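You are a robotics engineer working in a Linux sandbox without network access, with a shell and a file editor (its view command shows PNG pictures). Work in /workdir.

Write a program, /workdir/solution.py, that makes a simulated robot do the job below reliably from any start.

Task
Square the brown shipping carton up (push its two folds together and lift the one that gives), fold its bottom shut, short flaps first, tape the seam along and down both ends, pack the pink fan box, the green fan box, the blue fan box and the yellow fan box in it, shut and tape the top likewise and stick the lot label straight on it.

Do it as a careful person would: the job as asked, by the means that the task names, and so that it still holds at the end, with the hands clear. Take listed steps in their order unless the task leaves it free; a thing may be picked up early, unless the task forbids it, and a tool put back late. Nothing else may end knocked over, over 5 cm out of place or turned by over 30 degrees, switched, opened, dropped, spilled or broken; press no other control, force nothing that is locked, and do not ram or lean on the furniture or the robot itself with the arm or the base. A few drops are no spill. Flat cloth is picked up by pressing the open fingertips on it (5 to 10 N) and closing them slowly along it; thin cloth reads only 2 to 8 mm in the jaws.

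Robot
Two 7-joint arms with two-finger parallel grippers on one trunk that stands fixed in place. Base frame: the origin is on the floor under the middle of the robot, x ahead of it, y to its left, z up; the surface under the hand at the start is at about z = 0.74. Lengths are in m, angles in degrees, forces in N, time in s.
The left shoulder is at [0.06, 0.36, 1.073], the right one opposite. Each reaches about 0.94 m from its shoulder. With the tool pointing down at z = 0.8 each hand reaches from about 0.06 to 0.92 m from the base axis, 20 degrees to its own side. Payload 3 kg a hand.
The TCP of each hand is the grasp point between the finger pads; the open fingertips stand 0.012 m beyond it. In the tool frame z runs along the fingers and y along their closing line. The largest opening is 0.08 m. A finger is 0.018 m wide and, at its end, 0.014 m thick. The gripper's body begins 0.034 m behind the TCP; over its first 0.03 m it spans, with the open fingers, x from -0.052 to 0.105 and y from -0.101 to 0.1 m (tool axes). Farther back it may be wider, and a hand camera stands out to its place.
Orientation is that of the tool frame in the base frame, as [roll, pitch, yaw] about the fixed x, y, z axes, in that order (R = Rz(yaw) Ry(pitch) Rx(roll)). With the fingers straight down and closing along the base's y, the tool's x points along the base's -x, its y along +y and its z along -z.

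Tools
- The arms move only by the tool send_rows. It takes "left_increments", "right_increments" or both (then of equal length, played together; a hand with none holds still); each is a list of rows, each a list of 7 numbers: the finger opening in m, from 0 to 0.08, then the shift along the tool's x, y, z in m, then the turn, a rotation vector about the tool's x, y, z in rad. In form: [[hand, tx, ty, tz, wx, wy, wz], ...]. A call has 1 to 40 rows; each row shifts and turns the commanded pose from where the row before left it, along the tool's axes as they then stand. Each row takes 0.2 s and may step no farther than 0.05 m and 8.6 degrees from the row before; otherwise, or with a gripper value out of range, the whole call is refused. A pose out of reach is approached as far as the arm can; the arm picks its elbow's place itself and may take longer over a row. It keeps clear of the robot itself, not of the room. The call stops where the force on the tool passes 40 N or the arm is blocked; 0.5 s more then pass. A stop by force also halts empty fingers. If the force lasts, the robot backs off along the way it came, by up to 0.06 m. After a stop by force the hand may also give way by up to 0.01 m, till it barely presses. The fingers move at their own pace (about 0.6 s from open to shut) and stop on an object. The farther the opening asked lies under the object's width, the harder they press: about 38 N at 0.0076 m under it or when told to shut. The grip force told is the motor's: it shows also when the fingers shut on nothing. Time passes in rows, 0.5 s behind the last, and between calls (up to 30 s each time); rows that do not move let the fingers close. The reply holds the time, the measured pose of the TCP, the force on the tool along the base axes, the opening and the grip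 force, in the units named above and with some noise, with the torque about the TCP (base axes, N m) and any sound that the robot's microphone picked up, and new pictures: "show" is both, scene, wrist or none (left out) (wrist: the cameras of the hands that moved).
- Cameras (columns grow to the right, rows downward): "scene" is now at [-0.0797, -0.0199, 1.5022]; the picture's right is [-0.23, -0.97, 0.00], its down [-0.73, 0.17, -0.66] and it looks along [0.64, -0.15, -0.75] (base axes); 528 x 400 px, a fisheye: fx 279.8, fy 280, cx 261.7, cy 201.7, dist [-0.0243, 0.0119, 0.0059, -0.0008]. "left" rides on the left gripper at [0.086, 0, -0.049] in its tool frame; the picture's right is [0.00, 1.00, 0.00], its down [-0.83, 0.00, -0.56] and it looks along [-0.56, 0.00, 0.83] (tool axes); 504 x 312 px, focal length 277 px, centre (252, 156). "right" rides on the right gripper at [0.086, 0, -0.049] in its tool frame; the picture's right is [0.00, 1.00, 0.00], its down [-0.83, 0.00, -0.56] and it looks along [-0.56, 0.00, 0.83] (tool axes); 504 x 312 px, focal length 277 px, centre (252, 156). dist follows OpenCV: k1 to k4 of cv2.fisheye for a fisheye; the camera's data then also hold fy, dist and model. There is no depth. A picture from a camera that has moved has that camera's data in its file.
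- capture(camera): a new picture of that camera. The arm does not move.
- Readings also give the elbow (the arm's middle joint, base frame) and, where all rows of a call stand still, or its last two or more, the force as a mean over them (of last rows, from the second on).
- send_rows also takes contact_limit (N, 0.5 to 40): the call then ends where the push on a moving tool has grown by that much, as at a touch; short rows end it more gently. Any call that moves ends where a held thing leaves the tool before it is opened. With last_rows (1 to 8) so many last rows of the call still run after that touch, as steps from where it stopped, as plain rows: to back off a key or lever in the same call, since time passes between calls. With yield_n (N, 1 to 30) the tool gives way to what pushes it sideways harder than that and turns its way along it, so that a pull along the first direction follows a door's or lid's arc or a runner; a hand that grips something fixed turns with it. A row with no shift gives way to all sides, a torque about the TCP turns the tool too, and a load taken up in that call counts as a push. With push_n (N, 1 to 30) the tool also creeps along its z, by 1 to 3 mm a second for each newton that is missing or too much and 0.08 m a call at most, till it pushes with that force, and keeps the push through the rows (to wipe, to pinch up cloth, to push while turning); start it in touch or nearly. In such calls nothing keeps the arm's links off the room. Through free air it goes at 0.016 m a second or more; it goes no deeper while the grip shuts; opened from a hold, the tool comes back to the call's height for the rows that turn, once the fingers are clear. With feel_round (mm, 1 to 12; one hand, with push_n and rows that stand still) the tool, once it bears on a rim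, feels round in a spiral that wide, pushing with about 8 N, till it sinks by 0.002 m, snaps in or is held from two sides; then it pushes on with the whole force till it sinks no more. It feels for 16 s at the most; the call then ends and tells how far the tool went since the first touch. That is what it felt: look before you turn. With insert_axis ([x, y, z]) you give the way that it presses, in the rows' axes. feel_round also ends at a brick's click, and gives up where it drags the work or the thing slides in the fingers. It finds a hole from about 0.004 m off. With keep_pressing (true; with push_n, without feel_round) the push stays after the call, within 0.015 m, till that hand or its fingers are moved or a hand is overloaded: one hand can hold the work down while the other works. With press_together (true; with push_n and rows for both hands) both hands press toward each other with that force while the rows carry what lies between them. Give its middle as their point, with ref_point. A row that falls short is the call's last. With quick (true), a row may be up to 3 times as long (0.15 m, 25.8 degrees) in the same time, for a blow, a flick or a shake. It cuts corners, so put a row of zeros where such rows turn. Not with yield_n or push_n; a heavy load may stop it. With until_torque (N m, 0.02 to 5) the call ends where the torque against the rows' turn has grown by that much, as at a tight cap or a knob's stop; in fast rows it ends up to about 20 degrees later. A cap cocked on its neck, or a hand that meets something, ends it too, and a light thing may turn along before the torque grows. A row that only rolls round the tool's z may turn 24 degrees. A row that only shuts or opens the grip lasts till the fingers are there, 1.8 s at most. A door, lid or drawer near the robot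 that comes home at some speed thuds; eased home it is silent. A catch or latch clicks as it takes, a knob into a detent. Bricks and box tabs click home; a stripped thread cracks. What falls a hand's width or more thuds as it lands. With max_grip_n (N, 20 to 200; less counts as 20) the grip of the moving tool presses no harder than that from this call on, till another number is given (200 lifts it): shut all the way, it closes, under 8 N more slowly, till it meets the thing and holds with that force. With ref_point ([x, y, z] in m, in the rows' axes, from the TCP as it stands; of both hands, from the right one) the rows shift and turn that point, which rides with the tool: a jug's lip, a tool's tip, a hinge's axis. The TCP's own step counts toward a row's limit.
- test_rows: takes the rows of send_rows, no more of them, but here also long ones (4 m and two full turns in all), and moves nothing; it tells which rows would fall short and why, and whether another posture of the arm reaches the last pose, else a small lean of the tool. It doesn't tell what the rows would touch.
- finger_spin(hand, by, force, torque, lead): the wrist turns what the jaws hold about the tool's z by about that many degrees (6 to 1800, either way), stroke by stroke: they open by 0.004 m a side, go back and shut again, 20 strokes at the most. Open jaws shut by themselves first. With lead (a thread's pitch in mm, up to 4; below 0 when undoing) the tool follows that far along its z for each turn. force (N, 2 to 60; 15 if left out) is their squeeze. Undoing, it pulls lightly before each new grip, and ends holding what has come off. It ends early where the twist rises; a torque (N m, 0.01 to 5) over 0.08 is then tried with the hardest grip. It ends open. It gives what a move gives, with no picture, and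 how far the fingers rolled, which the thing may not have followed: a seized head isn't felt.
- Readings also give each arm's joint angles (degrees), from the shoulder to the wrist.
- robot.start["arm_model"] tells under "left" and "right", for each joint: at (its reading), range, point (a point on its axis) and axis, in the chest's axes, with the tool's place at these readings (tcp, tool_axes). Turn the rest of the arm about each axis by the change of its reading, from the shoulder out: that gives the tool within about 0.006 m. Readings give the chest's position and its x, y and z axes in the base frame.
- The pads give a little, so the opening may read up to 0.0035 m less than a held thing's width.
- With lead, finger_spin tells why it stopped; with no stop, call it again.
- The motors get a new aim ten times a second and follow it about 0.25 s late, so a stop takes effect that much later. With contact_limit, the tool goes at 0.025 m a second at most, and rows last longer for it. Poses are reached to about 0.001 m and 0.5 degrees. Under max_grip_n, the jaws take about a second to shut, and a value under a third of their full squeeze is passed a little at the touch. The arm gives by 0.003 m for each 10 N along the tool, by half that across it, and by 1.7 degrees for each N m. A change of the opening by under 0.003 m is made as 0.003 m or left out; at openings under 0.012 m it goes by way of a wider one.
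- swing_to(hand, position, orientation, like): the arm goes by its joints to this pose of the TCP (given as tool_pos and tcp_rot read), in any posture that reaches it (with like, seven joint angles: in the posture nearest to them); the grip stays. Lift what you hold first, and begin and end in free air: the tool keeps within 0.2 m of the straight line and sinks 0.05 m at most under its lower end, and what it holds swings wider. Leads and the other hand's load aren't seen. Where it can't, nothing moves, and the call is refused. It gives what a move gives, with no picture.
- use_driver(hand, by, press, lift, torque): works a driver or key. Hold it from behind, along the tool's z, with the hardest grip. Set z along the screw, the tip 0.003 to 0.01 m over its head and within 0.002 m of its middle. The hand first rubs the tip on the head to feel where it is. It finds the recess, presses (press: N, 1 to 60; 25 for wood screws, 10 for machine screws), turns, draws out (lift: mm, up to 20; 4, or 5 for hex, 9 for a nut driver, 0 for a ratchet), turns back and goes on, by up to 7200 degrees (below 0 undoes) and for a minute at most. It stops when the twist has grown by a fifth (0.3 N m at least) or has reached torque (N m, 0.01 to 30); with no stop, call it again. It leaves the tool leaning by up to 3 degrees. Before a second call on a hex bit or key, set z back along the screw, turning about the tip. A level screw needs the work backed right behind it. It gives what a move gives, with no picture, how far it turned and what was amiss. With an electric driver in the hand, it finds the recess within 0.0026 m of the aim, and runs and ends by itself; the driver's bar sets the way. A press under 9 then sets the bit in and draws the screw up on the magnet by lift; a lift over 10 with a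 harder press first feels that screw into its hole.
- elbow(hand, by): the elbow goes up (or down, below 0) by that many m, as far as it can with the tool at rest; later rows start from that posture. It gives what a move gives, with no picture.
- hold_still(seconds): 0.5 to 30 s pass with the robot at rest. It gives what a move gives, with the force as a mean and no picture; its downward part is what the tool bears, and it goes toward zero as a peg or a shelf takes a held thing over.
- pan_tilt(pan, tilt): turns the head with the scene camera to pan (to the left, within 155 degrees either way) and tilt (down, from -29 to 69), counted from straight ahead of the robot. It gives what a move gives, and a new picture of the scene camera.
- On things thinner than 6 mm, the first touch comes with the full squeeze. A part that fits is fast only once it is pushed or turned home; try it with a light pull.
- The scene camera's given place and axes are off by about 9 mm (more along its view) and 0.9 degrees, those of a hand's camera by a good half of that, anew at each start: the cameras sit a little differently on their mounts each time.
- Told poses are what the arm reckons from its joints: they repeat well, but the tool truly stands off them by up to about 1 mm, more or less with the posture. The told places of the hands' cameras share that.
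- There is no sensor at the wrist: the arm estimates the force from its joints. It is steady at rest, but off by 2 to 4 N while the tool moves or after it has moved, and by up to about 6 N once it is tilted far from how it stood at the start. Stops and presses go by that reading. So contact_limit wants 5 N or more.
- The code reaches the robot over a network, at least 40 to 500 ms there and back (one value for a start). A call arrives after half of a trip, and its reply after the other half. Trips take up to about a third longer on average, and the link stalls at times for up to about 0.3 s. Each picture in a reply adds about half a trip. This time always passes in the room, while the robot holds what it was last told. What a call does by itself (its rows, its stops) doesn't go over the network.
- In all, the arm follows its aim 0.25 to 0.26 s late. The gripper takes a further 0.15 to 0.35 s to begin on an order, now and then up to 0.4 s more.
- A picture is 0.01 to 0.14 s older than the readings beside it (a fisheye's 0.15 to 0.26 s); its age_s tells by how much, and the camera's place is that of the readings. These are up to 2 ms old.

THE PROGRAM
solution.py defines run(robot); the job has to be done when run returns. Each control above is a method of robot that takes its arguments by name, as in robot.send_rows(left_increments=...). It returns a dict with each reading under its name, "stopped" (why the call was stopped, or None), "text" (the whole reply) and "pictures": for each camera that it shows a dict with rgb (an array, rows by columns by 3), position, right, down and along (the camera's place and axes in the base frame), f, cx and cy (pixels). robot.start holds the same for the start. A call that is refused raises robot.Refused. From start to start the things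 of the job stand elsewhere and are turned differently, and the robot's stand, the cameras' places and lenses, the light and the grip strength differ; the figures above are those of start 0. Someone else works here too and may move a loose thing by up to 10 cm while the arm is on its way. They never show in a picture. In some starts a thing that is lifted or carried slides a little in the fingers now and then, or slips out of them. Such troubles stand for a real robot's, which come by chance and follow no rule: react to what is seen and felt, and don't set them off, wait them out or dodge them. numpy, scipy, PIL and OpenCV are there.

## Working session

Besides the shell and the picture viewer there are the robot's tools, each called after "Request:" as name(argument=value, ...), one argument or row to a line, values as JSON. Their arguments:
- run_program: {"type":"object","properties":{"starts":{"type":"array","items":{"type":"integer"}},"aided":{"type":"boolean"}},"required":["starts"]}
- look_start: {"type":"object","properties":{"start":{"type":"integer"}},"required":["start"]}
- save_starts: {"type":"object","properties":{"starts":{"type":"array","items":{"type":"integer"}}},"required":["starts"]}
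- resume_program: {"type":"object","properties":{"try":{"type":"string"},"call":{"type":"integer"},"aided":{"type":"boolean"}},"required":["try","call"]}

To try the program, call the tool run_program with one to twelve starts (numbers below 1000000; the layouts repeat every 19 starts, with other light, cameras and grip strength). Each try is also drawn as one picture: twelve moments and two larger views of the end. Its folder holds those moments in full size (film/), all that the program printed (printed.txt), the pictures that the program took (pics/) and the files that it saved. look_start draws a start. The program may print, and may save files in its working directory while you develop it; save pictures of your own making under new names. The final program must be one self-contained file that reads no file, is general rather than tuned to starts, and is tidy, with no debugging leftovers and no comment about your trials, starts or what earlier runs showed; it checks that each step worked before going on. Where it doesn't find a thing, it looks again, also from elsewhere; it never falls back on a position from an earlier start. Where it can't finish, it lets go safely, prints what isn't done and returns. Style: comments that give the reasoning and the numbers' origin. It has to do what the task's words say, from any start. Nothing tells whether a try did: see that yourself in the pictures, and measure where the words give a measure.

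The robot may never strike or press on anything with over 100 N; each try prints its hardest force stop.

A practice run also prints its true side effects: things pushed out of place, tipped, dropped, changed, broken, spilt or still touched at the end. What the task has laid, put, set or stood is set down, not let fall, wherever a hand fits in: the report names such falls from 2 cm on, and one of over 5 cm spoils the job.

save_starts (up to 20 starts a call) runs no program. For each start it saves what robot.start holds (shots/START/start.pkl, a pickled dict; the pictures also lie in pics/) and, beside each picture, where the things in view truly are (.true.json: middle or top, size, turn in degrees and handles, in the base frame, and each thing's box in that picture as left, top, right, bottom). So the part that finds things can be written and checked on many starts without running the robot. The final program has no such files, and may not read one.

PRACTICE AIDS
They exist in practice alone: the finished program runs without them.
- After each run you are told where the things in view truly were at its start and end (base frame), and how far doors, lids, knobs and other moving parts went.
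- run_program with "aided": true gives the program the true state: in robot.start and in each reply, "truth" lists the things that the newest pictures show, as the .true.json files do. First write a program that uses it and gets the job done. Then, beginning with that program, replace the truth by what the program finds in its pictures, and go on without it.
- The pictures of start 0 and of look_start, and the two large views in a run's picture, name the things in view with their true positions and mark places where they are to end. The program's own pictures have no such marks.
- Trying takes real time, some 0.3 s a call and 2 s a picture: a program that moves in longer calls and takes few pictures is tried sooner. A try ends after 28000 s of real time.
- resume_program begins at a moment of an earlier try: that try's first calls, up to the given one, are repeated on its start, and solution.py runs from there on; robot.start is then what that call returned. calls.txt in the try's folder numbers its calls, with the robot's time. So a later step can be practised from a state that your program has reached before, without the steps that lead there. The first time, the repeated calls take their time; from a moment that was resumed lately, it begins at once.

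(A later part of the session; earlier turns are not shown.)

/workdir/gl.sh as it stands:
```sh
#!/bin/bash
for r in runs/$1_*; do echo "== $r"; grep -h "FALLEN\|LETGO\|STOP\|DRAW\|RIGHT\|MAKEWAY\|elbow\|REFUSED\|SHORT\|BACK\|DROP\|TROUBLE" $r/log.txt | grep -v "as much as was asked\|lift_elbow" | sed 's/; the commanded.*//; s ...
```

Request:
run_program(
  starts=[171,173,153,170,168,161],
  aided=true,
)

```text
start 171: the program ran to its end; ended at 1380 s after 789 calls; force stops 0; side effects: none; picture: runs/142_start171/film.png
truly, at the start (base frame, m): pink fan box middle [0.613, -0.118, 0.759], turned -167.0 degrees; brown shipping carton inside top [0.474, -0.298, 0.828], turned -88.0 degrees; green fan box middle [0.51, -0.023, 0.759], turned 9.0 degrees; blue fan box middle [0.646, 0.09, 0.759], turned 178.0 degrees; yellow fan box middle [0.855, 0.087, 0.759], turned -49.0 degrees; lot label middle [0.762, -0.162, 0.815], turned -75.0 degrees; brown shipping carton back wall middle [0.526, -0.466, 0.752], turned to 178.0 degrees (shut 90.0, open 0.0); brown shipping carton back bottom flap middle [0.432, -0.47, 0.752], turned to 0.0 degrees (shut 90.0, open 0.0); brown shipping carton back top flap middle [0.62, -0.462, 0.752], turned to 0.0 degrees (shut 90.0, open 0.0); brown shipping carton left wall middle [0.517, -0.261, 0.749], turned to 2.0 degrees (shut 90.0, open 0.0); brown shipping carton front bottom flap middle [0.425, -0.3, 0.742], turned to 0.0 degrees (shut 90.0, open 0.0); brown shipping carton front top flap middle [0.612, -0.292, 0.742], turned to 0.0 degrees (shut 90.0, open 0.0); brown shipping carton left bottom flap middle [0.427, -0.265, 0.749], turned to 0.0 degrees (shut 90.0, open 0.0); brown shipping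 carton left top flap middle [0.607, -0.257, 0.749], turned to 0.0 degrees (shut 90.0, open 0.0); label feeder middle [0.787, -0.156, 0.777], turned -75.0 degrees
truly, at the end (base frame, m): brown shipping carton middle [0.481, -0.151, 0.876], turned -103.0 degrees; pink fan box middle [0.6, 0.23, 0.759], turned 180.0 degrees; green fan box middle [0.482, 0.077, 0.759], turned 90.0 degrees; blue fan box middle [0.659, 0.138, 0.759], turned 180.0 degrees; yellow fan box middle [0.855, 0.087, 0.759], turned -49.0 degrees; lot label middle [0.761, -0.162, 0.815], turned -75.0 degrees; brown shipping carton right wall middle [0.538, -0.29, 0.876], turned to 89.6 degrees (shut 90.0, open 0.0); brown shipping carton right bottom flap middle [0.548, -0.248, 0.923], turned to 90.7 degrees (shut 90.0, open 0.0)
truly, parts that move: brown shipping carton back wall turns from 90 (shut) to 0 (open) degrees: 178 at the start, 45.3 to 178 on the way, 90.4 at the end; brown shipping carton back bottom flap turns from 90 (shut) to 0 (open) degrees: 0 at the start, 0 to 80.3 on the way, 46.7 at the end; brown shipping carton back top flap turns from 90 (shut) to 0 (open) degrees: 0 at the start, -0.4 to 1.5 on the way, 0 at the end; brown shipping carton left wall turns from 90 (shut) to 0 (open) degrees: 2 at the start, 2 to 134.7 on the way, 89.6 at the end; brown shipping carton front bottom flap turns from 90 (shut) to 0 (open) degrees: 0 at the start, -0.1 to 77.3 on the way, 44.7 at the end; brown shipping carton front top flap turns from 90 (shut) to 0 (open) degrees: 0 at the start, 0 to 1.2 on the way, 1.1 at the end; brown shipping carton left bottom flap turns from 90 (shut) to 0 (open) degrees: 0 at the start, 0 to 149.5 on the way, 90.9 at the end; brown shipping carton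 left top flap turns from 90 (shut) to 0 (open) degrees: 0 at the start, 0 to 0 on the way, 0 at the end
Trying again because there is no room for the fingers at the tape gun.
Trying again because there is no room for the fingers at the tape gun.
Trying again because there is no room for the fingers at the tape gun.
TROUBLE at drop 2 there is no room for the fingers at the tape gun

start 173: the program ran to its end; ended at 1355 s after 797 calls; force stops 0; side effects: none; picture: runs/142_start173/film.png
truly, at the start (base frame, m): pink fan box middle [0.568, -0.053, 0.759], turned 172.0 degrees; brown shipping carton inside top [0.655, -0.262, 0.828], turned -89.0 degrees; green fan box middle [0.562, 0.035, 0.759], turned -10.0 degrees; blue fan box middle [0.627, 0.206, 0.759], turned -40.0 degrees; yellow fan box middle [0.84, 0.186, 0.759], turned -49.0 degrees; lot label middle [0.775, 0.002, 0.815], turned -65.0 degrees; brown shipping carton left bottom flap middle [0.609, -0.228, 0.749], turned to 0.0 degrees (shut 90.0, open 0.0); brown shipping carton front bottom flap middle [0.606, -0.263, 0.742], turned to 0.0 degrees (shut 90.0, open 0.0); brown shipping carton left wall middle [0.699, -0.226, 0.749], turned to 2.0 degrees (shut 90.0, open 0.0); brown shipping carton back bottom flap middle [0.61, -0.433, 0.752], turned to 0.0 degrees (shut 90.0, open 0.0); label feeder middle [0.799, 0.013, 0.777], turned -65.0 degrees; brown shipping carton back wall middle [0.704, -0.431, 0.752], turned to 178.0 degrees (shut 90.0, open 0.0); brown shipping carton left top flap middle [0.789, -0.224, 0.749], turned to 0.0 degrees (shut 90.0, open 0.0); brown shipping carton front top flap middle [0.794, -0.259, 0.742], turned to 0.0 degrees (shut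 90.0, open 0.0); brown shipping carton back top flap middle [0.798, -0.429, 0.752], turned to 0.0 degrees (shut 90.0, open 0.0)
truly, at the end (base frame, m): brown shipping carton middle [0.5, -0.185, 0.876], turned -78.0 degrees; pink fan box middle [0.719, 0.29, 0.759], turned -180.0 degrees; green fan box middle [0.51, 0.136, 0.759], turned -91.0 degrees; blue fan box middle [0.627, 0.206, 0.759], turned -40.0 degrees; yellow fan box middle [0.84, 0.186, 0.759], turned -49.0 degrees; lot label middle [0.775, 0.002, 0.815], turned -65.0 degrees
truly, parts that move: brown shipping carton left bottom flap turns from 90 (shut) to 0 (open) degrees: 0 at the start, 0 to 149.9 on the way, 90 at the end; brown shipping carton front bottom flap turns from 90 (shut) to 0 (open) degrees: 0 at the start, 0 to 79.7 on the way, 42.2 at the end; brown shipping carton left wall turns from 90 (shut) to 0 (open) degrees: 2 at the start, 2 to 133.8 on the way, 88.2 at the end; brown shipping carton back bottom flap turns from 90 (shut) to 0 (open) degrees: 0 at the start, 0 to 81.1 on the way, 40.4 at the end; brown shipping carton back wall turns from 90 (shut) to 0 (open) degrees: 178 at the start, 46.2 to 178 on the way, 91.8 at the end; brown shipping carton left top flap turns from 90 (shut) to 0 (open) degrees: 0 at the start, 0 to 0.1 on the way, 0.1 at the end; brown shipping carton front top flap turns from 90 (shut) to 0 (open) degrees: 0 at the start, 0 to 1.5 on the way, 1.3 at the end; brown shipping carton back top flap turns from 90 (shut) to 0 (open) degrees: 0 at the start, -0.2 to 2 on the way, 0 at the end
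Trying again because there is no room for the fingers at the tape gun.
Trying again because there is no room for the fingers at the tape gun.
Trying again because there is no room for the fingers at the tape gun.
TROUBLE at drop 0 there is no room for the fingers at the tape gun

start 153: the program ran to its end; ended at 676 s after 401 calls; force stops 0; side effects: none; picture: runs/142_start153/film.png
truly, at the start (base frame, m): pink fan box middle [0.398, 0.064, 0.759], turned 102.0 degrees; brown shipping carton inside top [0.417, -0.145, 0.828], turned -88.0 degrees; green fan box middle [0.539, 0.058, 0.759], turned -1.0 degrees; blue fan box middle [0.525, 0.198, 0.759], turned 21.0 degrees; yellow fan box middle [0.72, 0.128, 0.759], turned -143.0 degrees; lot label middle [0.678, -0.048, 0.815], turned -76.0 degrees; brown shipping carton front top flap middle [0.555, -0.141, 0.742], turned to 0.0 degrees (shut 90.0, open 0.0); brown shipping carton left top flap middle [0.55, -0.106, 0.749], turned to 0.0 degrees (shut 90.0, open 0.0); brown shipping carton back top flap middle [0.561, -0.31, 0.752], turned to 0.0 degrees (shut 90.0, open 0.0); brown shipping carton left wall middle [0.461, -0.108, 0.749], turned to 2.0 degrees (shut 90.0, open 0.0); brown shipping carton back wall middle [0.467, -0.313, 0.752], turned to 178.0 degrees (shut 90.0, open 0.0); brown shipping carton front bottom flap middle [0.368, -0.146, 0.742], turned to 0.0 degrees (shut 90.0, open 0.0); brown shipping carton left bottom flap middle [0.371, -0.111, 0.749], turned to 0.0 degrees (shut 90.0, open 0.0); brown shipping carton back bottom flap middle [0.373, -0.316, 0.752], turned to 0.0 degrees (shut 90.0, open 0.0); label feeder middle [0.703, -0.042, 0.777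], turned -76.0 degrees; leaflet middle [0.894, -0.254, 0.873], turned -88.0 degrees
truly, at the end (base frame, m): brown shipping carton middle [0.393, -0.129, 0.876], turned -105.0 degrees; pink fan box middle [0.361, 0.141, 0.759], turned 90.0 degrees; green fan box middle [0.451, 0.289, 0.759], turned 0.0 degrees; blue fan box middle [0.525, 0.198, 0.759], turned 21.0 degrees; yellow fan box middle [0.72, 0.128, 0.759], turned -143.0 degrees; lot label middle [0.678, -0.048, 0.815], turned -76.0 degrees; brown shipping carton right wall middle [0.446, -0.27, 0.876], turned to 88.9 degrees (shut 90.0, open 0.0); brown shipping carton right bottom flap middle [0.457, -0.229, 0.922], turned to 91.7 degrees (shut 90.0, open 0.0)
truly, parts that move: brown shipping carton front top flap turns from 90 (shut) to 0 (open) degrees: 0 at the start, 0 to 1.4 on the way, 1.4 at the end; brown shipping carton left top flap turns from 90 (shut) to 0 (open) degrees: 0 at the start, 0 to 0 on the way, 0 at the end; brown shipping carton back top flap turns from 90 (shut) to 0 (open) degrees: 0 at the start, 0 to 1.4 on the way, 0.3 at the end; brown shipping carton left wall turns from 90 (shut) to 0 (open) degrees: 2 at the start, 2 to 133.6 on the way, 88.9 at the end; brown shipping carton back wall turns from 90 (shut) to 0 (open) degrees: 178 at the start, 46.4 to 178 on the way, 91.1 at the end; brown shipping carton front bottom flap turns from 90 (shut) to 0 (open) degrees: 0 at the start, 0 to 80.8 on the way, 46.9 at the end; brown shipping carton left bottom flap turns from 90 (shut) to 0 (open) degrees: 0 at the start, 0 to 149.9 on the way, 91.1 at the end; brown shipping carton back bottom flap turns from 90 (shut) to 0 (open) degrees: 0 at the start, 0 to 79.8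 on the way, 46.2 at the end
Trying again because the tape gun was not found.
Trying again because the tape gun was not found.
Trying again because the tape gun was not found.
TROUBLE at drop 0 the tape gun was not found

start 170: the program ran to its end; ended at 1182 s after 705 calls; force stops 0; side effects: none; picture: runs/142_start170/film.png
truly, at the start (base frame, m): brown shipping carton middle [0.631, -0.178, 0.742], turned -60.0 degrees; pink fan box middle [0.566, 0.045, 0.759], turned -25.0 degrees; brown shipping carton inside top [0.592, -0.2, 0.828], turned -60.0 degrees; green fan box middle [0.573, 0.186, 0.759], turned 179.0 degrees; blue fan box middle [0.605, 0.329, 0.759], turned 153.0 degrees; yellow fan box middle [0.815, 0.27, 0.759], turned -42.0 degrees; lot label middle [0.81, 0.062, 0.815], turned -72.0 degrees; brown shipping carton left wall middle [0.613, -0.147, 0.749], turned to 2.0 degrees (shut 90.0, open 0.0); brown shipping carton left top flap middle [0.691, -0.103, 0.749], turned to 0.0 degrees (shut 90.0, open 0.0); brown shipping carton left bottom flap middle [0.535, -0.192, 0.749], turned to 0.0 degrees (shut 90.0, open 0.0); brown shipping carton front top flap middle [0.712, -0.131, 0.742], turned to 0.0 degrees (shut 90.0, open 0.0); brown shipping carton front bottom flap middle [0.549, -0.224, 0.742], turned to 0.0 degrees (shut 90.0, open 0.0); brown shipping carton back wall middle [0.715, -0.325, 0.752], turned to 178.0 degrees (shut 90.0, open 0.0); brown shipping carton back top flap middle [0.796, -0.279, 0.752], turned to 0.0 degrees (shut 90.0, open 0.0); brown shipping carton back bottom flap middle [0.633, -0.372, 0.752], turned to 0.0 degrees (shut 90.0, open 0.0); label feeder middle [0.834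, 0.07, 0.777], turned -72.0 degrees
truly, at the end (base frame, m): brown shipping carton middle [0.519, -0.14, 0.876], turned -96.0 degrees; pink fan box middle [0.754, 0.38, 0.759], turned 0.0 degrees; green fan box middle [0.573, 0.186, 0.759], turned 179.0 degrees; blue fan box middle [0.605, 0.329, 0.759], turned 153.0 degrees; yellow fan box middle [0.815, 0.27, 0.759], turned -42.0 degrees; lot label middle [0.81, 0.062, 0.815], turned -72.0 degrees; red tape gun middle [0.52, -0.44, 0.781], turned -7.0 degrees
truly, parts that move: brown shipping carton left wall turns from 90 (shut) to 0 (open) degrees: 2 at the start, 2 to 133.9 on the way, 87.7 at the end; brown shipping carton left top flap turns from 90 (shut) to 0 (open) degrees: 0 at the start, 0 to 0 on the way, 0 at the end; brown shipping carton left bottom flap turns from 90 (shut) to 0 (open) degrees: 0 at the start, 0 to 153.1 on the way, 93.2 at the end; brown shipping carton front top flap turns from 90 (shut) to 0 (open) degrees: 0 at the start, 0 to 0.7 on the way, 0.3 at the end; brown shipping carton front bottom flap turns from 90 (shut) to 0 (open) degrees: 0 at the start, 0 to 79.4 on the way, 46.2 at the end; brown shipping carton back wall turns from 90 (shut) to 0 (open) degrees: 178 at the start, 46.1 to 178 on the way, 92.3 at the end; brown shipping carton back top flap turns from 90 (shut) to 0 (open) degrees: 0 at the start, -0.4 to 2.2 on the way, 1.8 at the end; brown shipping carton back bottom flap turns from 90 (shut) to 0 (open) degrees: 0 at the start, 0 to 80.3 on the way, 46.7 at the end
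Trying again because there is no room for the fingers at the tape gun.
Trying again because there is no room for the fingers at the tape gun.
Trying again because there is no room for the fingers at the tape gun.
TROUBLE at drop 2 there is no room for the fingers at the tape gun

start 168: the program ran to its end; ended at 3486 s after 1816 calls; force stops 3, the hardest at 41 N; side effects: none; picture: runs/142_start168/film.png
truly, at the start (base frame, m): pink fan box middle [0.431, 0.01, 0.759], turned -11.0 degrees; brown shipping carton inside top [0.451, -0.217, 0.828], turned -4.0 degrees; green fan box middle [0.467, 0.1, 0.759], turned 6.0 degrees; blue fan box middle [0.566, 0.188, 0.759], turned -166.0 degrees; yellow fan box middle [0.808, 0.133, 0.759], turned -78.0 degrees; lot label middle [0.616, 0.032, 0.815], turned -78.0 degrees; brown shipping carton back bottom flap middle [0.617, -0.278, 0.752], turned to 0.0 degrees (shut 90.0, open 0.0); leaflet middle [0.839, -0.327, 0.873], turned -98.0 degrees; brown shipping carton back wall middle [0.624, -0.184, 0.752], turned to 178.0 degrees (shut 90.0, open 0.0); brown shipping carton back top flap middle [0.63, -0.091, 0.752], turned to 0.0 degrees (shut 90.0, open 0.0); label feeder middle [0.642, 0.037, 0.777], turned -78.0 degrees; brown shipping carton front bottom flap middle [0.448, -0.266, 0.742], turned to 0.0 degrees (shut 90.0, open 0.0); brown shipping carton left bottom flap middle [0.413, -0.26, 0.749], turned to 0.0 degrees (shut 90.0, open 0.0); brown shipping carton left wall middle [0.419, -0.17, 0.749], turned to 2.0 degrees (shut 90.0, open 0.0); brown shipping carton front top flap middle [0.461, -0.079, 0.742], turned to 0.0 degrees (shut 90.0, open 0.0); brown shipping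 carton left top flap middle [0.426, -0.08, 0.749], turned to 0.0 degrees (shut 90.0, open 0.0)
truly, at the end (base frame, m): brown shipping carton middle [0.353, -0.066, 0.876], turned -83.0 degrees; pink fan box middle [0.599, 0.319, 0.759], turned 0.0 degrees; green fan box middle [0.421, 0.261, 0.759], turned 0.0 degrees; blue fan box middle [0.566, 0.188, 0.759], turned -166.0 degrees; yellow fan box middle [0.808, 0.133, 0.759], turned -78.0 degrees; lot label middle [0.616, 0.032, 0.815], turned -78.0 degrees; red tape gun middle [0.5, -0.526, 0.767], turned -5.0 degrees; brown shipping carton left wall middle [0.425, 0.062, 0.876], turned to 87.7 degrees (shut 90.0, open 0.0); brown shipping carton left bottom flap middle [0.429, 0.019, 0.922], turned to 91.3 degrees (shut 90.0, open 0.0)
truly, parts that move: brown shipping carton back bottom flap turns from 90 (shut) to 0 (open) degrees: 0 at the start, 0 to 80 on the way, 44.8 at the end; brown shipping carton back wall turns from 90 (shut) to 0 (open) degrees: 178 at the start, 46 to 178 on the way, 92.3 at the end; brown shipping carton back top flap turns from 90 (shut) to 0 (open) degrees: 0 at the start, -0.6 to 2.3 on the way, 1.3 at the end; brown shipping carton front bottom flap turns from 90 (shut) to 0 (open) degrees: 0 at the start, 0 to 80.1 on the way, 39.9 at the end; brown shipping carton left bottom flap turns from 90 (shut) to 0 (open) degrees: 0 at the start, 0 to 151.2 on the way, 91.3 at the end; brown shipping carton left wall turns from 90 (shut) to 0 (open) degrees: 2 at the start, 2 to 134 on the way, 87.7 at the end; brown shipping carton front top flap turns from 90 (shut) to 0 (open) degrees: 0 at the start, 0 to 2.3 on the way, 1 at the end; brown shipping carton left top flap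 turns from 90 (shut) to 0 (open) degrees: 0 at the start, 0 to 0.4 on the way, 0.4 at the end
Trying again because a move ended early (stopped in row 12 (right hand): the force on the tool passed its limit at 41 N (the readings are from after the stop); the commanded pose is now the measured one).
Trying again because a move ended early (stopped in row 14 (right hand): the force on the tool passed its limit at 40 N (the readings are from after the stop); the commanded pose is now the measured one).
Trying again because a move ended early (stopped in row 14 (right hand): the force on the tool passed its limit at 40 N (the readings are from after the stop); the commanded pose is now the measured one).
TROUBLE at drop 2 the tape gun could not be brought back

start 161: the program ran to its end; ended at 176 s after 124 calls; force stops 0; side effects: none; picture: runs/142_start161/film.png
truly, at the start (base frame, m): brown shipping carton middle [0.595, -0.135, 0.742], turned -90.0 degrees; pink fan box middle [0.56, 0.065, 0.759], turned 0.0 degrees; brown shipping carton inside top [0.55, -0.135, 0.828], turned -90.0 degrees; green fan box middle [0.56, 0.143, 0.759], turned 2.0 degrees; blue fan box middle [0.563, 0.295, 0.759], turned -121.0 degrees; yellow fan box middle [0.692, 0.221, 0.759], turned 57.0 degrees; lot label middle [0.745, 0.08, 0.815], turned -90.0 degrees; brown shipping carton back wall middle [0.595, -0.305, 0.752], turned to 178.0 degrees (shut 90.0, open 0.0); brown shipping carton back top flap middle [0.689, -0.305, 0.752], turned to 0.0 degrees (shut 90.0, open 0.0); brown shipping carton back bottom flap middle [0.501, -0.305, 0.752], turned to 0.0 degrees (shut 90.0, open 0.0); brown shipping carton front top flap middle [0.689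, -0.135, 0.742], turned to 0.0 degrees (shut 90.0, open 0.0); brown shipping carton left top flap middle [0.685, -0.1, 0.749], turned to 0.0 degrees (shut 90.0, open 0.0); brown shipping carton left wall middle [0.595, -0.1, 0.749], turned to 2.0 degrees (shut 90.0, open 0.0); brown shipping carton front bottom flap middle [0.501, -0.135, 0.742], turned to 0.0 degrees (shut 90.0, open 0.0); brown shipping carton left bottom flap middle [0.505, -0.1, 0.749], turned to 0.0 degrees (shut 90.0, open 0.0); red tape gun middle [0.639, -0.561, 0.769], turned 10.0 degrees
truly, at the end (base frame, m): pink fan box middle [0.56, 0.065, 0.759], turned 0.0 degrees; brown shipping carton inside top [0.55, -0.135, 0.828], turned -90.0 degrees; green fan box middle [0.56, 0.143, 0.759], turned 2.0 degrees; blue fan box middle [0.563, 0.295, 0.759], turned -121.0 degrees; yellow fan box middle [0.692, 0.221, 0.759], turned 57.0 degrees; lot label middle [0.745, 0.08, 0.815], turned -90.0 degrees
truly, parts that move: brown shipping carton back wall turns from 90 (shut) to 0 (open) degrees: 178 at the start, 178 to 178 on the way, 178 at the end; brown shipping carton back top flap turns from 90 (shut) to 0 (open) degrees: 0 at the start, 0 to 0 on the way, 0 at the end; brown shipping carton back bottom flap turns from 90 (shut) to 0 (open) degrees: 0 at the start, 0 to 0 on the way, 0 at the end; brown shipping carton front top flap turns from 90 (shut) to 0 (open) degrees: 0 at the start, 0 to 0 on the way, 0 at the end; brown shipping carton left top flap turns from 90 (shut) to 0 (open) degrees: 0 at the start, 0 to 0 on the way, 0 at the end; brown shipping carton left wall turns from 90 (shut) to 0 (open) degrees: 2 at the start, 2 to 2 on the way, 2 at the end; brown shipping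 carton front bottom flap turns from 90 (shut) to 0 (open) degrees: 0 at the start, 0 to 0 on the way, 0 at the end; brown shipping carton left bottom flap turns from 90 (shut) to 0 (open) degrees: 0 at the start, 0 to 0 on the way, 0 at the end
  return _methods._mean(a, axis=axis, dtype=dtype,
  ret = um.true_divide(
Trying again because the pictures of the table do not agree.
Trying again because the pictures of the table do not agree.
Trying again because the pictures of the table do not agree.
TROUBLE in look at the table
```

```bash
cd /workdir && grep "FIT card\|FIT.*_s', 'p" runs/142_start161/log.txt | cut -c1-112 | grep -v "pink\|green\|blue\|yellow" | head -12; grep -m3 "FIT card" runs/141_start161/log.txt | cut -c1-112; ./gl.sh 142 150 22 | grep -v "purpose\|LETGO.*no room\|^TROUBLE\|not agree" | sed "s/\['p..._scene'\]//; s/ work .*//"
```

```text
FIT card ['p000_s'] [ 0.5909 -0.2166 90.3154] m0.99 n503 | true [0.595, -0.135, 0.742] -90.0 0 bbf=0.0 btf=0.0 b
FIT card ['p000_s', 'p001_l', 'p002_l'] [ 0.5958 -0.2189 89.9523] m0.55 n1100 | true [0.595, -0.135, 0.742] -90.
FIT gun ['p000_s', 'p001_l', 'p002_l'] [ 0.6404 -0.5584  9.7877] m0.26 n138 | true [0.639, -0.561, 0.769] 10.0 0
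FIT white ['p000_s', 'p001_l', 'p002_l'] [ 0.7452  0.0811 -0.1517] m0.99 n184 | true [0.745, 0.08, 0.815] -90.0 
FIT card ['p000_s'] [ 0.596  -0.2189 89.9032] m0.99 n476 | true [0.595, -0.135, 0.742] -90.0 0 bbf=0.0 btf=0.0 b
FIT card ['p000_s', 'p001_l', 'p002_l'] [ 0.5958 -0.2189 89.9521] m0.55 n1100 | true [0.595, -0.135, 0.742] -90.
FIT gun ['p000_s', 'p001_l', 'p002_l'] [ 0.6404 -0.5585  9.7651] m0.26 n137 | true [0.639, -0.561, 0.769] 10.0 0
FIT white ['p000_s', 'p001_l', 'p002_l'] [ 0.7452  0.0811 -0.1529] m0.99 n184 | true [0.745, 0.08, 0.815] -90.0 
FIT card ['p007_s'] [ 0.5962 -0.2188 89.9302] m0.99 n484 | true [0.595, -0.135, 0.742] -90.0 0 bbf=0.0 btf=0.0 b
FIT card ['p007_s', 'p008_l', 'p009_l'] [ 0.5958 -0.2187 89.9545] m0.56 n1107 | true [0.595, -0.135, 0.742] -90.
FIT gun ['p007_s', 'p008_l', 'p009_l'] [ 0.6403 -0.5583  9.8613] m0.26 n138 | true [0.639, -0.561, 0.769] 10.0 0
FIT white ['p007_s', 'p008_l', 'p009_l'] [ 0.7451  0.0813 -0.1141] m0.99 n183 | true [0.745, 0.08, 0.815] -90.0 
FIT card ['p000_s'] [ 0.5909 -0.2166 90.3154] m0.99 n503 | true [0.595, -0.135, 0.742] -90.0 0 bbf=0.0 btf=0.0 b
FIT card ['p000_s', 'p001_l', 'p002_l'] [ 0.5946 -0.2202 89.7627] m0.96 n1884 | true [0.595, -0.135, 0.742] -90.
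FIT card ['p013_s'] [ 0.5942 -0.2202 89.7102] m0.99 n216 | true [0.595, -0.135, 0.742] -90.0 0 bbf=0.0 btf=0.0 b
== runs/142_start153
DROP 0 approach 309.0
FALLEN not found [ 0.549  -0.3452  0.889 ] [0.581, -0.237, 0.789]
LETGO <run_path>.Trouble: the tape gun was not found ['rec:2819', 'recover_gun:2323', 'find_fallen_gun:2756']
FALLEN not found [ 0.549  -0.3452  0.889 ] [0.581, -0.237, 0.789]
LETGO <run_path>.Trouble: the tape gun was not found ['rec:2819', 'recover_gun:2323', 'find_fallen_gun:2756']
FALLEN not found [ 0.549  -0.3452  0.889 ] [0.581, -0.237, 0.789]
LETGO <run_path>.Trouble: the tape gun was not found ['rec:2819', 'recover_gun:2323', 'find_fallen_gun:2756']
FALLEN not found [ 0.549  -0.3452  0.889 ] [0.581, -0.237, 0.789]
LETGO <run_path>.Trouble: the tape gun was not found ['rec:2819', 'recover_gun:2323', 'find_fallen_gun:2756']
== runs/142_start161
== runs/142_start168
DROP 0 approach 706.4
FALLEN  [ 0.492 -0.399  0.795] z [-0.17 -0.83 -0.53] | true [0.479, -0.416, 0.789] -33.0 90
DRAW right [ 0.595 -0.291  0.815] [-0.56  0.32 -0.77] [-0.06 -0.1   0.  ]
FALLEN  [ 0.431 -0.482  0.767] z [0. 0. 1.] | true [0.43, -0.48, 0.769] -69.0 0
MAKEWAY (array([ 0.4354, -0.1012, 88.9098]), 15)
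FALLEN  [ 0.431 -0.482  0.767] z [0. 0. 1.] | true [0.43, -0.48, 0.769] -69.0 0
FALLEN  [ 0.5   -0.546  0.767] z [-0.01 -0.    1.  ] | true [0.496, -0.544, 0.769] 9.0 0
BACK False [ 0.5002 -0.5456  9.    ] [ 0.5033 -0.5417  8.937 ] [ 0.4348 -0.1021 88.6814]
DROP 1 approach 1176.1
  1239.3 pick_gun>take_gun:2248 R [ 0.459 -0.568  0.942] F[1 0 1] o0.017 J[-31  -6   3 149   8  33 -44]   STOP row 20 : the held thing left the tool
LETGO <run_path>.Dropped: the tape gun has slipped out ['pick_gun:2267']
FALLEN  [ 0.489 -0.578  0.767] z [-0.02  0.04  1.  ] | true [0.485, -0.576, 0.769] 7.0 0
FALLEN  [ 0.502 -0.544  0.768] z [-0.   -0.04  1.  ] | true [0.499, -0.543, 0.769] 9.0 0
BACK False [ 0.5021 -0.5437  9.    ] [ 0.5033 -0.5417  8.937 ] [ 0.4298 -0.1997 90.6416]
DROP 2 retreat 1434.6
FALLEN  [ 0.359 -0.345  0.766] z [-0.02  0.04 -1.  ] | true [0.359, -0.344, 0.767] 111.0 176
FALLEN  [ 0.505 -0.527  0.767] z [ 0.04  0.   -1.  ] | true [0.503, -0.526, 0.768] -1.0 174
RIGHT [ 0.38  -0.514  0.762] [ 0.22  0.01 -0.98] [0.98 0.03 0.22]
  1709.7 take_gun>grip_handle:2239 R [ 0.373 -0.513  0.789] F[-1  1  1] o0.050 J[ 124  -15 -156  168   -5  -12 -210]   STOP row 12 : passed its limit 
LETGO un_path>.Trouble: a move ended early (row 12 : passed its limit at 41 N 
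== runs/142_start170
  70.0 set_box_down>carry_box:1931 L [0.576 0.037 0.853] F[ 0 -1 -1] o0.032 J[ 22  28  10 114  -7  38  12]   STOP row 5 (left hand): the held thing le
DROP 0 show 410.1
FALLEN  [ 0.637 -0.445  0.791] z [ 0.33  0.94 -0.  ] | true [0.634, -0.444, 0.789] -20.0 90
DRAW right [ 0.697 -0.386  0.845] [-0. -0. -1.] [-0.04 -0.12 -0.  ]
FALLEN  [ 0.603 -0.523  0.769] z [0. 0. 1.] | true [0.602, -0.521, 0.769] -54.0 0
FALLEN  [ 0.694 -0.551  0.769] z [-0.01  0.04  1.  ] | true [0.69, -0.55, 0.769] 19.0 0
BACK False [ 0.6937 -0.5508 18.    ] [ 0.6945 -0.5485 18.7388] [ 0.6046 -0.1568 83.9269]
DROP 1 show 715.9
  738.0 pick_gun>take_gun:2248 R [ 0.587 -0.603  0.812] F[ 0 -1 -1] o0.005 J[-25  29   0 120   0  30 -44]   STOP row 5 : the held thing left the tool
LETGO <run_path>.Dropped: the tape gun has slipped out ['pick_gun:2267']
FALLEN  [ 0.692 -0.553  0.769] z [-0.01  0.04  1.  ] | true [0.69, -0.551, 0.769] 18.0 0
BACK False [ 0.6918 -0.5527 18.    ] [ 0.6945 -0.5485 18.7388] [ 0.6046 -0.1565 83.9635]
DROP 2 show 829.7
FALLEN  [ 0.522 -0.439  0.784] z [ 0.1   0.99 -0.  ] | true [0.52, -0.44, 0.781] -7.0 90
FALLEN  [ 0.522 -0.439  0.784] z [ 0.1   0.99 -0.  ] | true [0.52, -0.44, 0.781] -7.0 90
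FALLEN  [ 0.522 -0.439  0.784] z [ 0.1   0.99 -0.  ] | true [0.52, -0.44, 0.781] -7.0 90
FALLEN  [ 0.522 -0.439  0.784] z [ 0.1   0.99 -0.  ] | true [0.52, -0.44, 0.781] -7.0 90
== runs/142_start171
  148.4 move_box>set_box_down:1941 L [0.618 0.229 0.79 ] F[1 0 1] o0.031 J[ 17  31  -3 121   4  28  10]   STOP row 11 (left hand): the held thing left
DROP 0 show 347.3
FALLEN  [ 0.674 -0.572  0.79 ] z [ 0.21  0.98 -0.  ] | true [0.672, -0.572, 0.789] -12.0 90
DRAW right [ 0.726 -0.505  0.843] [-0. -0. -1.] [-0.03 -0.13 -0.  ]
FALLEN  [ 0.651 -0.654  0.767] z [-0.01  0.01  1.  ] | true [0.651, -0.652, 0.769] -45.0 0
FALLEN  [ 0.734 -0.711  0.767] z [-0.01 -0.    1.  ] | true [0.732, -0.71, 0.769] 7.0 0
BACK False [ 0.7335 -0.711   6.    ] [ 0.7396 -0.7103  6.5769] [ 0.574  -0.1772 79.3048]
DROP 1 retreat 658.5
FALLEN  [ 0.736 -0.548  0.769] z [0. 0. 1.] | true [0.735, -0.548, 0.769] 63.0 0
FALLEN  [ 0.743 -0.703  0.767] z [0. 0. 1.] | true [0.742, -0.702, 0.769] 9.0 0
BACK False [ 0.743 -0.703  9.   ] [ 0.7396 -0.7103  6.5769] [ 0.5739 -0.1771 79.2543]
DROP 2 approach 907.4
FALLEN  [ 0.718 -0.356  0.79 ] z [ 0.21  0.29 -0.93] | true [0.72, -0.357, 0.793] -96.0 161
DRAW right [ 0.568 -0.339  0.781] [ 0.22  0.6  -0.77] [ 0.11 -0.04  0.  ]
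FALLEN  [ 0.76  -0.363  0.793] z [ 0.21  0.31 -0.93] | true [0.759, -0.363, 0.793] -81.0 160
FALLEN  [ 0.758 -0.361  0.793] z [ 0.21  0.31 -0.93] | true [0.759, -0.363, 0.793] -81.0 160
FALLEN  [ 0.758 -0.361  0.793] z [ 0.21  0.31 -0.93] | true [0.759, -0.363, 0.793] -81.0 160
== runs/142_start173
DROP 0 show 358.8
FALLEN  [ 0.548 -0.391  0.788] z [ 0.31  0.95 -0.  ] | true [0.544, -0.389, 0.784] -18.0 90
MAKEWAY (array([ 0.5853, -0.1093, 90.1048]), 45)
FALLEN  [ 0.548 -0.391  0.788] z [ 0.31  0.95 -0.  ] | true [0.544, -0.389, 0.784] -18.0 90
MAKEWAY (array([ 0.5861, -0.1122, 91.6471]), 45)
FALLEN  [ 0.546 -0.391  0.786] z [ 0.31  0.95 -0.  ] | true [0.544, -0.389, 0.784] -18.0 90
MAKEWAY (array([ 0.5814, -0.1041, 94.4017]), 45)
FALLEN  [ 0.547 -0.391  0.786] z [ 0.31  0.95 -0.  ] | true [0.544, -0.389, 0.784] -18.0 90
MAKEWAY (array([ 0.5786, -0.1172, 97.1113]), 45)
FALLEN  [ 0.548 -0.391  0.788] z [ 0.31  0.95 -0.  ] | true [0.544, -0.389, 0.784] -18.0 90
FALLEN  [ 0.547 -0.391  0.786] z [ 0.31  0.95 -0.  ] | true [0.544, -0.389, 0.784] -18.0 90
MAKEWAY (array([ 0.5755, -0.1026, 98.9976]), 45)
FALLEN  [ 0.547 -0.39   0.787] z [ 0.31  0.95 -0.  ] | true [0.544, -0.389, 0.784] -18.0 90
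MAKEWAY (array([  0.576 ,  -0.1113, 100.3986]), 45)
FALLEN  [ 0.547 -0.39   0.787] z [ 0.31  0.95 -0.  ] | true [0.544, -0.389, 0.784] -18.0 90
FALLEN  [ 0.547 -0.39   0.787] z [ 0.31  0.95 -0.  ] | true [0.544, -0.389, 0.784] -18.0 90
FALLEN  [ 0.547 -0.391  0.788] z [ 0.31  0.95 -0.  ] | true [0.544, -0.389, 0.784] -18.0 90
```

```bash
cd /workdir && wc -l src/*.py && cat k136.py && cat lt.sh gl.sh st.sh
```

```text
   210 src/a_base.py
   245 src/b_vision.py
   180 src/c_rig.py
   258 src/d_things.py
   340 src/e_poses.py
   443 src/f_plan.py
   972 src/g_job.py
  2648 total
from off import *
import sys,S
_f=S.fit
def ff(t,p,*a,**k):
    _f(t,p,*a,**k); global TH
    if len(p)>1 or t[0].colour=='card': print([(x.colour,x.values.round(3),round(x.match,2)) for x in t])
    if len(p)>1: TH=t
S.fit=ff
for r in ('140_start154','141_start178'):
    ps,cams=run_pics('runs/'+r,sel='00[0-6]')
    j=Job.__new__(Job); j.park=lambda *a:None; j.outlooks=lambda:iter(ps)
    class R: cameras=cams; call=staticmethod(lambda *a,**k:None)
    j.rig=R
    try: j.survey()
    except Trouble as e: print(e)
    print({n:c.error for n,c in cams.items()})
mont([draw(p,TH,1.3) for p in ps[:6]],3)
#!/bin/bash
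for r in runs/$1_*; do echo "== $r $(grep -o 'work \[[^]]*\]' $r/log.txt | tail -1)"; grep -h "LETGO\|TROUBLE" $r/log.txt | sed 's/<run_path>\.//; s/.*run_path>\.//; s/(the readings.*)//; s/a move ended early (stopped in //; s/; the commanded pose.*)//; s/the force on the tool //' | cut -c1-190; done
#!/bin/bash
for r in runs/$1_*; do echo "== $r"; grep -h "FALLEN\|LETGO\|STOP\|DRAW\|RIGHT\|MAKEWAY\|elbow\|REFUSED\|SHORT\|BACK\|DROP\|TROUBLE" $r/log.txt | grep -v "as much as was asked\|lift_elbow" | sed 's/; the commanded.*//; s/stopped in //; s/(right hand)//; s/the force on the tool //; s/send_ //; s/(the readings.*//; s/ handle \[[^]]*\]//; s/ \[\[[^]]*\]\]//' | uniq | cut -c1-${2:-170} | head -${3:-30}; done
#!/bin/bash
# st.sh run: one line a start, and the troubles
for r in runs/$1_*; do
  echo "== $r G$(grep -o ' G[0-9]* ' $r/log.txt | tr -d ' G' | sort -n | tail -1) steps: $(grep '^STEP' $r/log.txt | awk '{for(i=1;i<=NF;i++) if($i=="cpu"){printf "%s:%d ", $2, $(i-1)}}')"
  grep -h "LETGO\|TROUBLE\|ODD\|REFUSED\|thud\|crack\|left the tool" $r/log.txt | sed 's/ J\[[^]]*\]//g; s/<run_path>\.//; s/run_path>\.//; s/(the readings.*)//; s/send_ //; s/the commanded pose.*)//' | uniq -c | cut -c5-${2:-190}
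done
```

```bash
cd /workdir && grep -n "def \|^class " src/g_job.py src/f_plan.py src/e_poses.py | cut -c1-150
```

```text
src/g_job.py:12:def joints_for(hand, pose, wrist=None):
src/g_job.py:20:def both(make, *keys):
src/g_job.py:25:def found(thing, share=0.5):
src/g_job.py:30:class Job:
src/g_job.py:31:    def __init__(self, robot):
src/g_job.py:43:    def swing(self, **goals):
src/g_job.py:53:    def glide(self, step=0.04, **poses):
src/g_job.py:61:    def rise(self, *hands, to=CLEAR_Z):
src/g_job.py:66:    def fly(self, over=CLEAR_Z, wrist=None, **paths):
src/g_job.py:74:    def carry(self, hand, pose, over=CLEAR_Z):
src/g_job.py:88:    def park(self, *hands):
src/g_job.py:93:    def let_go(self):
src/g_job.py:112:    def lower_load(self, hand):
src/g_job.py:121:    def outlooks(self, views=VIEWS):
src/g_job.py:131:    def locate(self, what, finder, pictures=(), share=0.5):
src/g_job.py:142:    def locate_box(self, colour, pictures=()):
src/g_job.py:148:    def refit(self, thing, *cameras, steps=(0.02, 0.02, 10), variants=((),)):
src/g_job.py:158:    def still_there(self, thing, *cameras):
src/g_job.py:163:    def survey(self):
src/g_job.py:184:    def carton_shape(self):
src/g_job.py:189:    def measure(self):
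src/g_job.py:209:    def confirm(self):
src/g_job.py:218:    def fixed_blocks(self, but=None):
src/g_job.py:223:    def blocks_around(self, colour):
src/g_job.py:228:    def pick_box(self, colour, choose):
src/g_job.py:252:    def carry_box(self, pose):
src/g_job.py:260:    def set_box_down(self, spot, grip):
src/g_job.py:270:    def return_box(self, spot, grip):
src/g_job.py:276:    def shove(self, hand, pose, shift):
src/g_job.py:284:    def move_box(self, colour, taken):
src/g_job.py:288:        def choose(spot):
src/g_job.py:301:    def locate_boxes(self):
src/g_job.py:306:    def clear_away(self, *uses):
src/g_job.py:317:    def drag(self, goal, offset):
src/g_job.py:319:        def hands(*shares, up=0.0):
src/g_job.py:331:    def make_room(self):
src/g_job.py:351:    def square_up(self):
src/g_job.py:367:    def raise_fold(self, bend):
src/g_job.py:374:        def folds(*keys):
src/g_job.py:396:    def at_ends(self, point, roll, tilt, *keys):
src/g_job.py:400:    def clasp(self, point, roll, tilt):
src/g_job.py:411:    def unclasp(self, point, tilt):
src/g_job.py:417:    def turn(self, turn):
src/g_job.py:438:    def carry_carton(self, goal, tilt):
src/g_job.py:447:    def fetch(self):
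src/g_job.py:455:    def fold_short_flaps(self):
src/g_job.py:457:        def keys(*pairs):
src/g_job.py:474:    def long_flap_path(self, side, *keys):
src/g_job.py:477:    def reach_long_flaps(self, angles):
src/g_job.py:489:    def release_long_flaps(self):
src/g_job.py:500:    def fold_long_flaps(self):
src/g_job.py:506:    def fold_short_top_flaps(self):
src/g_job.py:512:        def corners(*keys):
src/g_job.py:535:    def fold_long_top_flaps(self):
src/g_job.py:546:    def sight_gun(self):
src/g_job.py:561:    def grip_handle(self, pose):
src/g_job.py:566:    def take_gun(self, way):
src/g_job.py:580:    def pick_gun(self):
src/g_job.py:594:    def tow_gun(self, gun):
src/g_job.py:602:    def lift_gun(self, gun):
src/g_job.py:611:    def shove_gun(self, gun):
src/g_job.py:615:    def move_carton_from(self, gun):
src/g_job.py:621:    def move_boxes_from(self, gun):
src/g_job.py:628:    def fetch_gun(self, gun):
src/g_job.py:637:    def recover_gun(self):
src/g_job.py:639:        def look(views):
src/g_job.py:656:    def measure_hold(self):
src/g_job.py:669:    def return_gun(self):
src/g_job.py:689:    def withdraw_gun(self):
src/g_job.py:699:    def follow_carton(self, *cameras):
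src/g_job.py:709:    def hold_carton(self, along):
src/g_job.py:722:    def release_carton(self, height=0.02):
src/g_job.py:728:    def start_strip(self, turn):
src/g_job.py:746:    def tape_from_left(self):
src/g_job.py:759:    def tape_from_right(self):
src/g_job.py:772:    def tape(self):
src/g_job.py:799:    def packed(self):
src/g_job.py:807:    def pack(self, colour):
src/g_job.py:825:    def lay_in(self, colour, grip, side, along, pushed_to):
src/g_job.py:828:        def at(z, along, roll=0, opening=0.0, across=0.027):
src/g_job.py:861:    def sight_label(self):
src/g_job.py:868:    def peel_label(self):
src/g_job.py:892:    def place_for_label(self):
src/g_job.py:895:    def lay_label(self):
src/g_job.py:917:    def stick_label(self):
src/g_job.py:935:    def attempt(self, step):
src/g_job.py:953:    def steps(self):
src/g_job.py:964:def run(robot):
src/f_plan.py:11:def feeder_blocks(label):
src/f_plan.py:15:def leaflet_blocks(leaflet):
src/f_plan.py:19:def gun_blocks(gun):
src/f_plan.py:24:def fallen_gun_block(gun):
src/f_plan.py:28:def table_block(table):
src/f_plan.py:32:def box_block(box):
src/f_plan.py:36:def carton_block(spot, stance, top=None):
src/f_plan.py:44:def gap(spheres, blocks):
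src/f_plan.py:53:def rims(quads):
src/f_plan.py:59:def filled(use):
src/f_plan.py:71:def trials(uses, blocks, room=ROOM):
src/f_plan.py:77:class NoRoom(Trouble):
src/f_plan.py:81:def best_of(candidates, tried, what, least=0.0):
src/f_plan.py:99:def depth_on(table, point):
src/f_plan.py:105:def turn_uses(turn, start, goal, tilt):
src/f_plan.py:117:def work_uses(work):
src/f_plan.py:146:def nose_use(work):
src/f_plan.py:153:def flat_rims(spot):
src/f_plan.py:157:def squaring_uses(spot, work):
src/f_plan.py:167:def spots_near(spot, table, depths, lefts, headings, per_degree):
src/f_plan.py:174:def plan_work(table, label, blocks):
src/f_plan.py:179:    def tried(work):
src/f_plan.py:190:def drag_uses(start, goal, offset):
src/f_plan.py:194:def plan_press(start, goal, table, blocks):
src/f_plan.py:196:    def tried(offset):
src/f_plan.py:207:def plan_drag(start, goal, table, blocks):
src/f_plan.py:211:    def tried(way):
src/f_plan.py:222:def plan_squaring(flat, work, table, blocks):
src/f_plan.py:224:    def tried(spot):
src/f_plan.py:233:def carrying_uses(spot, stance, tilt):
src/f_plan.py:238:def carrying_trials(start, goal, stance, tilt, blocks):
src/f_plan.py:247:def plan_tilt(start, goal, stance, blocks):
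src/f_plan.py:251:def carrying_spots(carton, table):
src/f_plan.py:258:def plan_labelling(carton, label, table, blocks, patience):
src/f_plan.py:262:    def tried(candidate):
src/f_plan.py:265:    def scores(across, spot, tilt):
src/f_plan.py:278:def grip_trials(box, grip, blocks):
src/f_plan.py:284:def plan_grip(box, grips, blocks):
src/f_plan.py:288:def plan_shove(hand, thing, pushes, outcome, gap_to_it, blocks):
src/f_plan.py:293:    def beside(point, shift):
src/f_plan.py:301:    def tried(candidate):
src/f_plan.py:312:def passing(quads, thing, moved, blocks):
src/f_plan.py:318:def plan_box_shove(spot, table, blocks):
src/f_plan.py:322:    def outcome(moved):
src/f_plan.py:335:def plan_box_place(box, grip, taken, table, blocks):
src/f_plan.py:337:    def tried(spot):
src/f_plan.py:352:def handle_uses(way):
src/f_plan.py:358:def handle_trials(way, table, blocks):
src/f_plan.py:363:def rightings(gun):
src/f_plan.py:368:def plan_righting(gun, table, blocks):
src/f_plan.py:372:def on_edge(gun):
src/f_plan.py:379:def plan_towing(gun, home, table, blocks):
src/f_plan.py:381:    def way(via, lean):
src/f_plan.py:384:    def tried(candidate):
src/f_plan.py:396:def gap_to_gun(spheres, gun):
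src/f_plan.py:401:def plan_making_way(gun, home, carton, stance, table, blocks):
src/f_plan.py:407:    def tried_tilt(tilt):
src/f_plan.py:410:    def tried(spot):
src/f_plan.py:420:def plan_gun_shove(hand, gun, home, table, blocks):
src/f_plan.py:427:    def astray(gun):
src/f_plan.py:430:    def outcome(moved):
src/e_poses.py:12:def within_reach(hand, pose):
src/e_poses.py:19:def gaze(target, yaw, distance, lean=0):
src/e_poses.py:25:def watching(side, spot, height=0.87):
src/e_poses.py:30:def dragging(start, goal, share, height, offset=(0, 0)):
src/e_poses.py:42:def at_fold(side, spot, along, height, lean, flank):
src/e_poses.py:52:def lower_wall(angle):
src/e_poses.py:57:def leaning_over(spot, angle, radius=0.1695):
src/e_poses.py:66:def raising(side, spot, angle, squeeze, up=0.0):
src/e_poses.py:85:def at_end(side, point, azimuth, roll, half, tilt=6):
src/e_poses.py:97:class Turn(NamedTuple):
src/e_poses.py:114:def carrying_height(stance):
src/e_poses.py:119:def landing(turn, work):
src/e_poses.py:123:def turn_grips(turn, start, goal):
src/e_poses.py:134:def inside(spot, z, along, across=0.027, roll=0, opening=None):
src/e_poses.py:140:def on_short_flap(side, spot, inward, height):
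src/e_poses.py:145:def at_corner(side, spot, inward, height, across, roll, opening=0.08, far=False):
src/e_poses.py:154:def on_long_flap(side, spot, stance, angle, radius=0.062, off=0.0):
src/e_poses.py:167:def holding(spot, stance, along, angle, off=0.0):
src/e_poses.py:179:def standing_by(spot, stance):
src/e_poses.py:199:def gun_holding(hold):
src/e_poses.py:203:def pivoting(spot, hold, pitch):
src/e_poses.py:209:    def hand(pitch, share):
src/e_poses.py:217:def rolling(spot, stance, hold, along, height, pitch, push=0):
src/e_poses.py:227:def towing(gun, lean):
src/e_poses.py:232:def righting(gun, pitch):
src/e_poses.py:234:    def nose_height(R):
src/e_poses.py:247:def waiting(work):
src/e_poses.py:255:def showing(work):
src/e_poses.py:262:def hanging(work, hold, turn, pitch, lean_share, z=0.8):
src/e_poses.py:273:def gun_approach(work, spot, stance, hold):
src/e_poses.py:275:    def over(*key, beyond=0.0):
src/e_poses.py:283:def gun_turning(work, hold):
src/e_poses.py:288:def up_the_end(spot, stance, hold, grip):
src/e_poses.py:308:def on_box(spot, grip):
src/e_poses.py:313:def box_holding(values):
src/e_poses.py:318:def with_label(tip, direction, slope, opening):
src/e_poses.py:323:def peeling(label, pulled, opening=0.0):
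src/e_poses.py:333:def laying(place_for_label, along, height, opening=0.0):
src/e_poses.py:338:def dabbing(place_for_label, along, height, lean=25):
```

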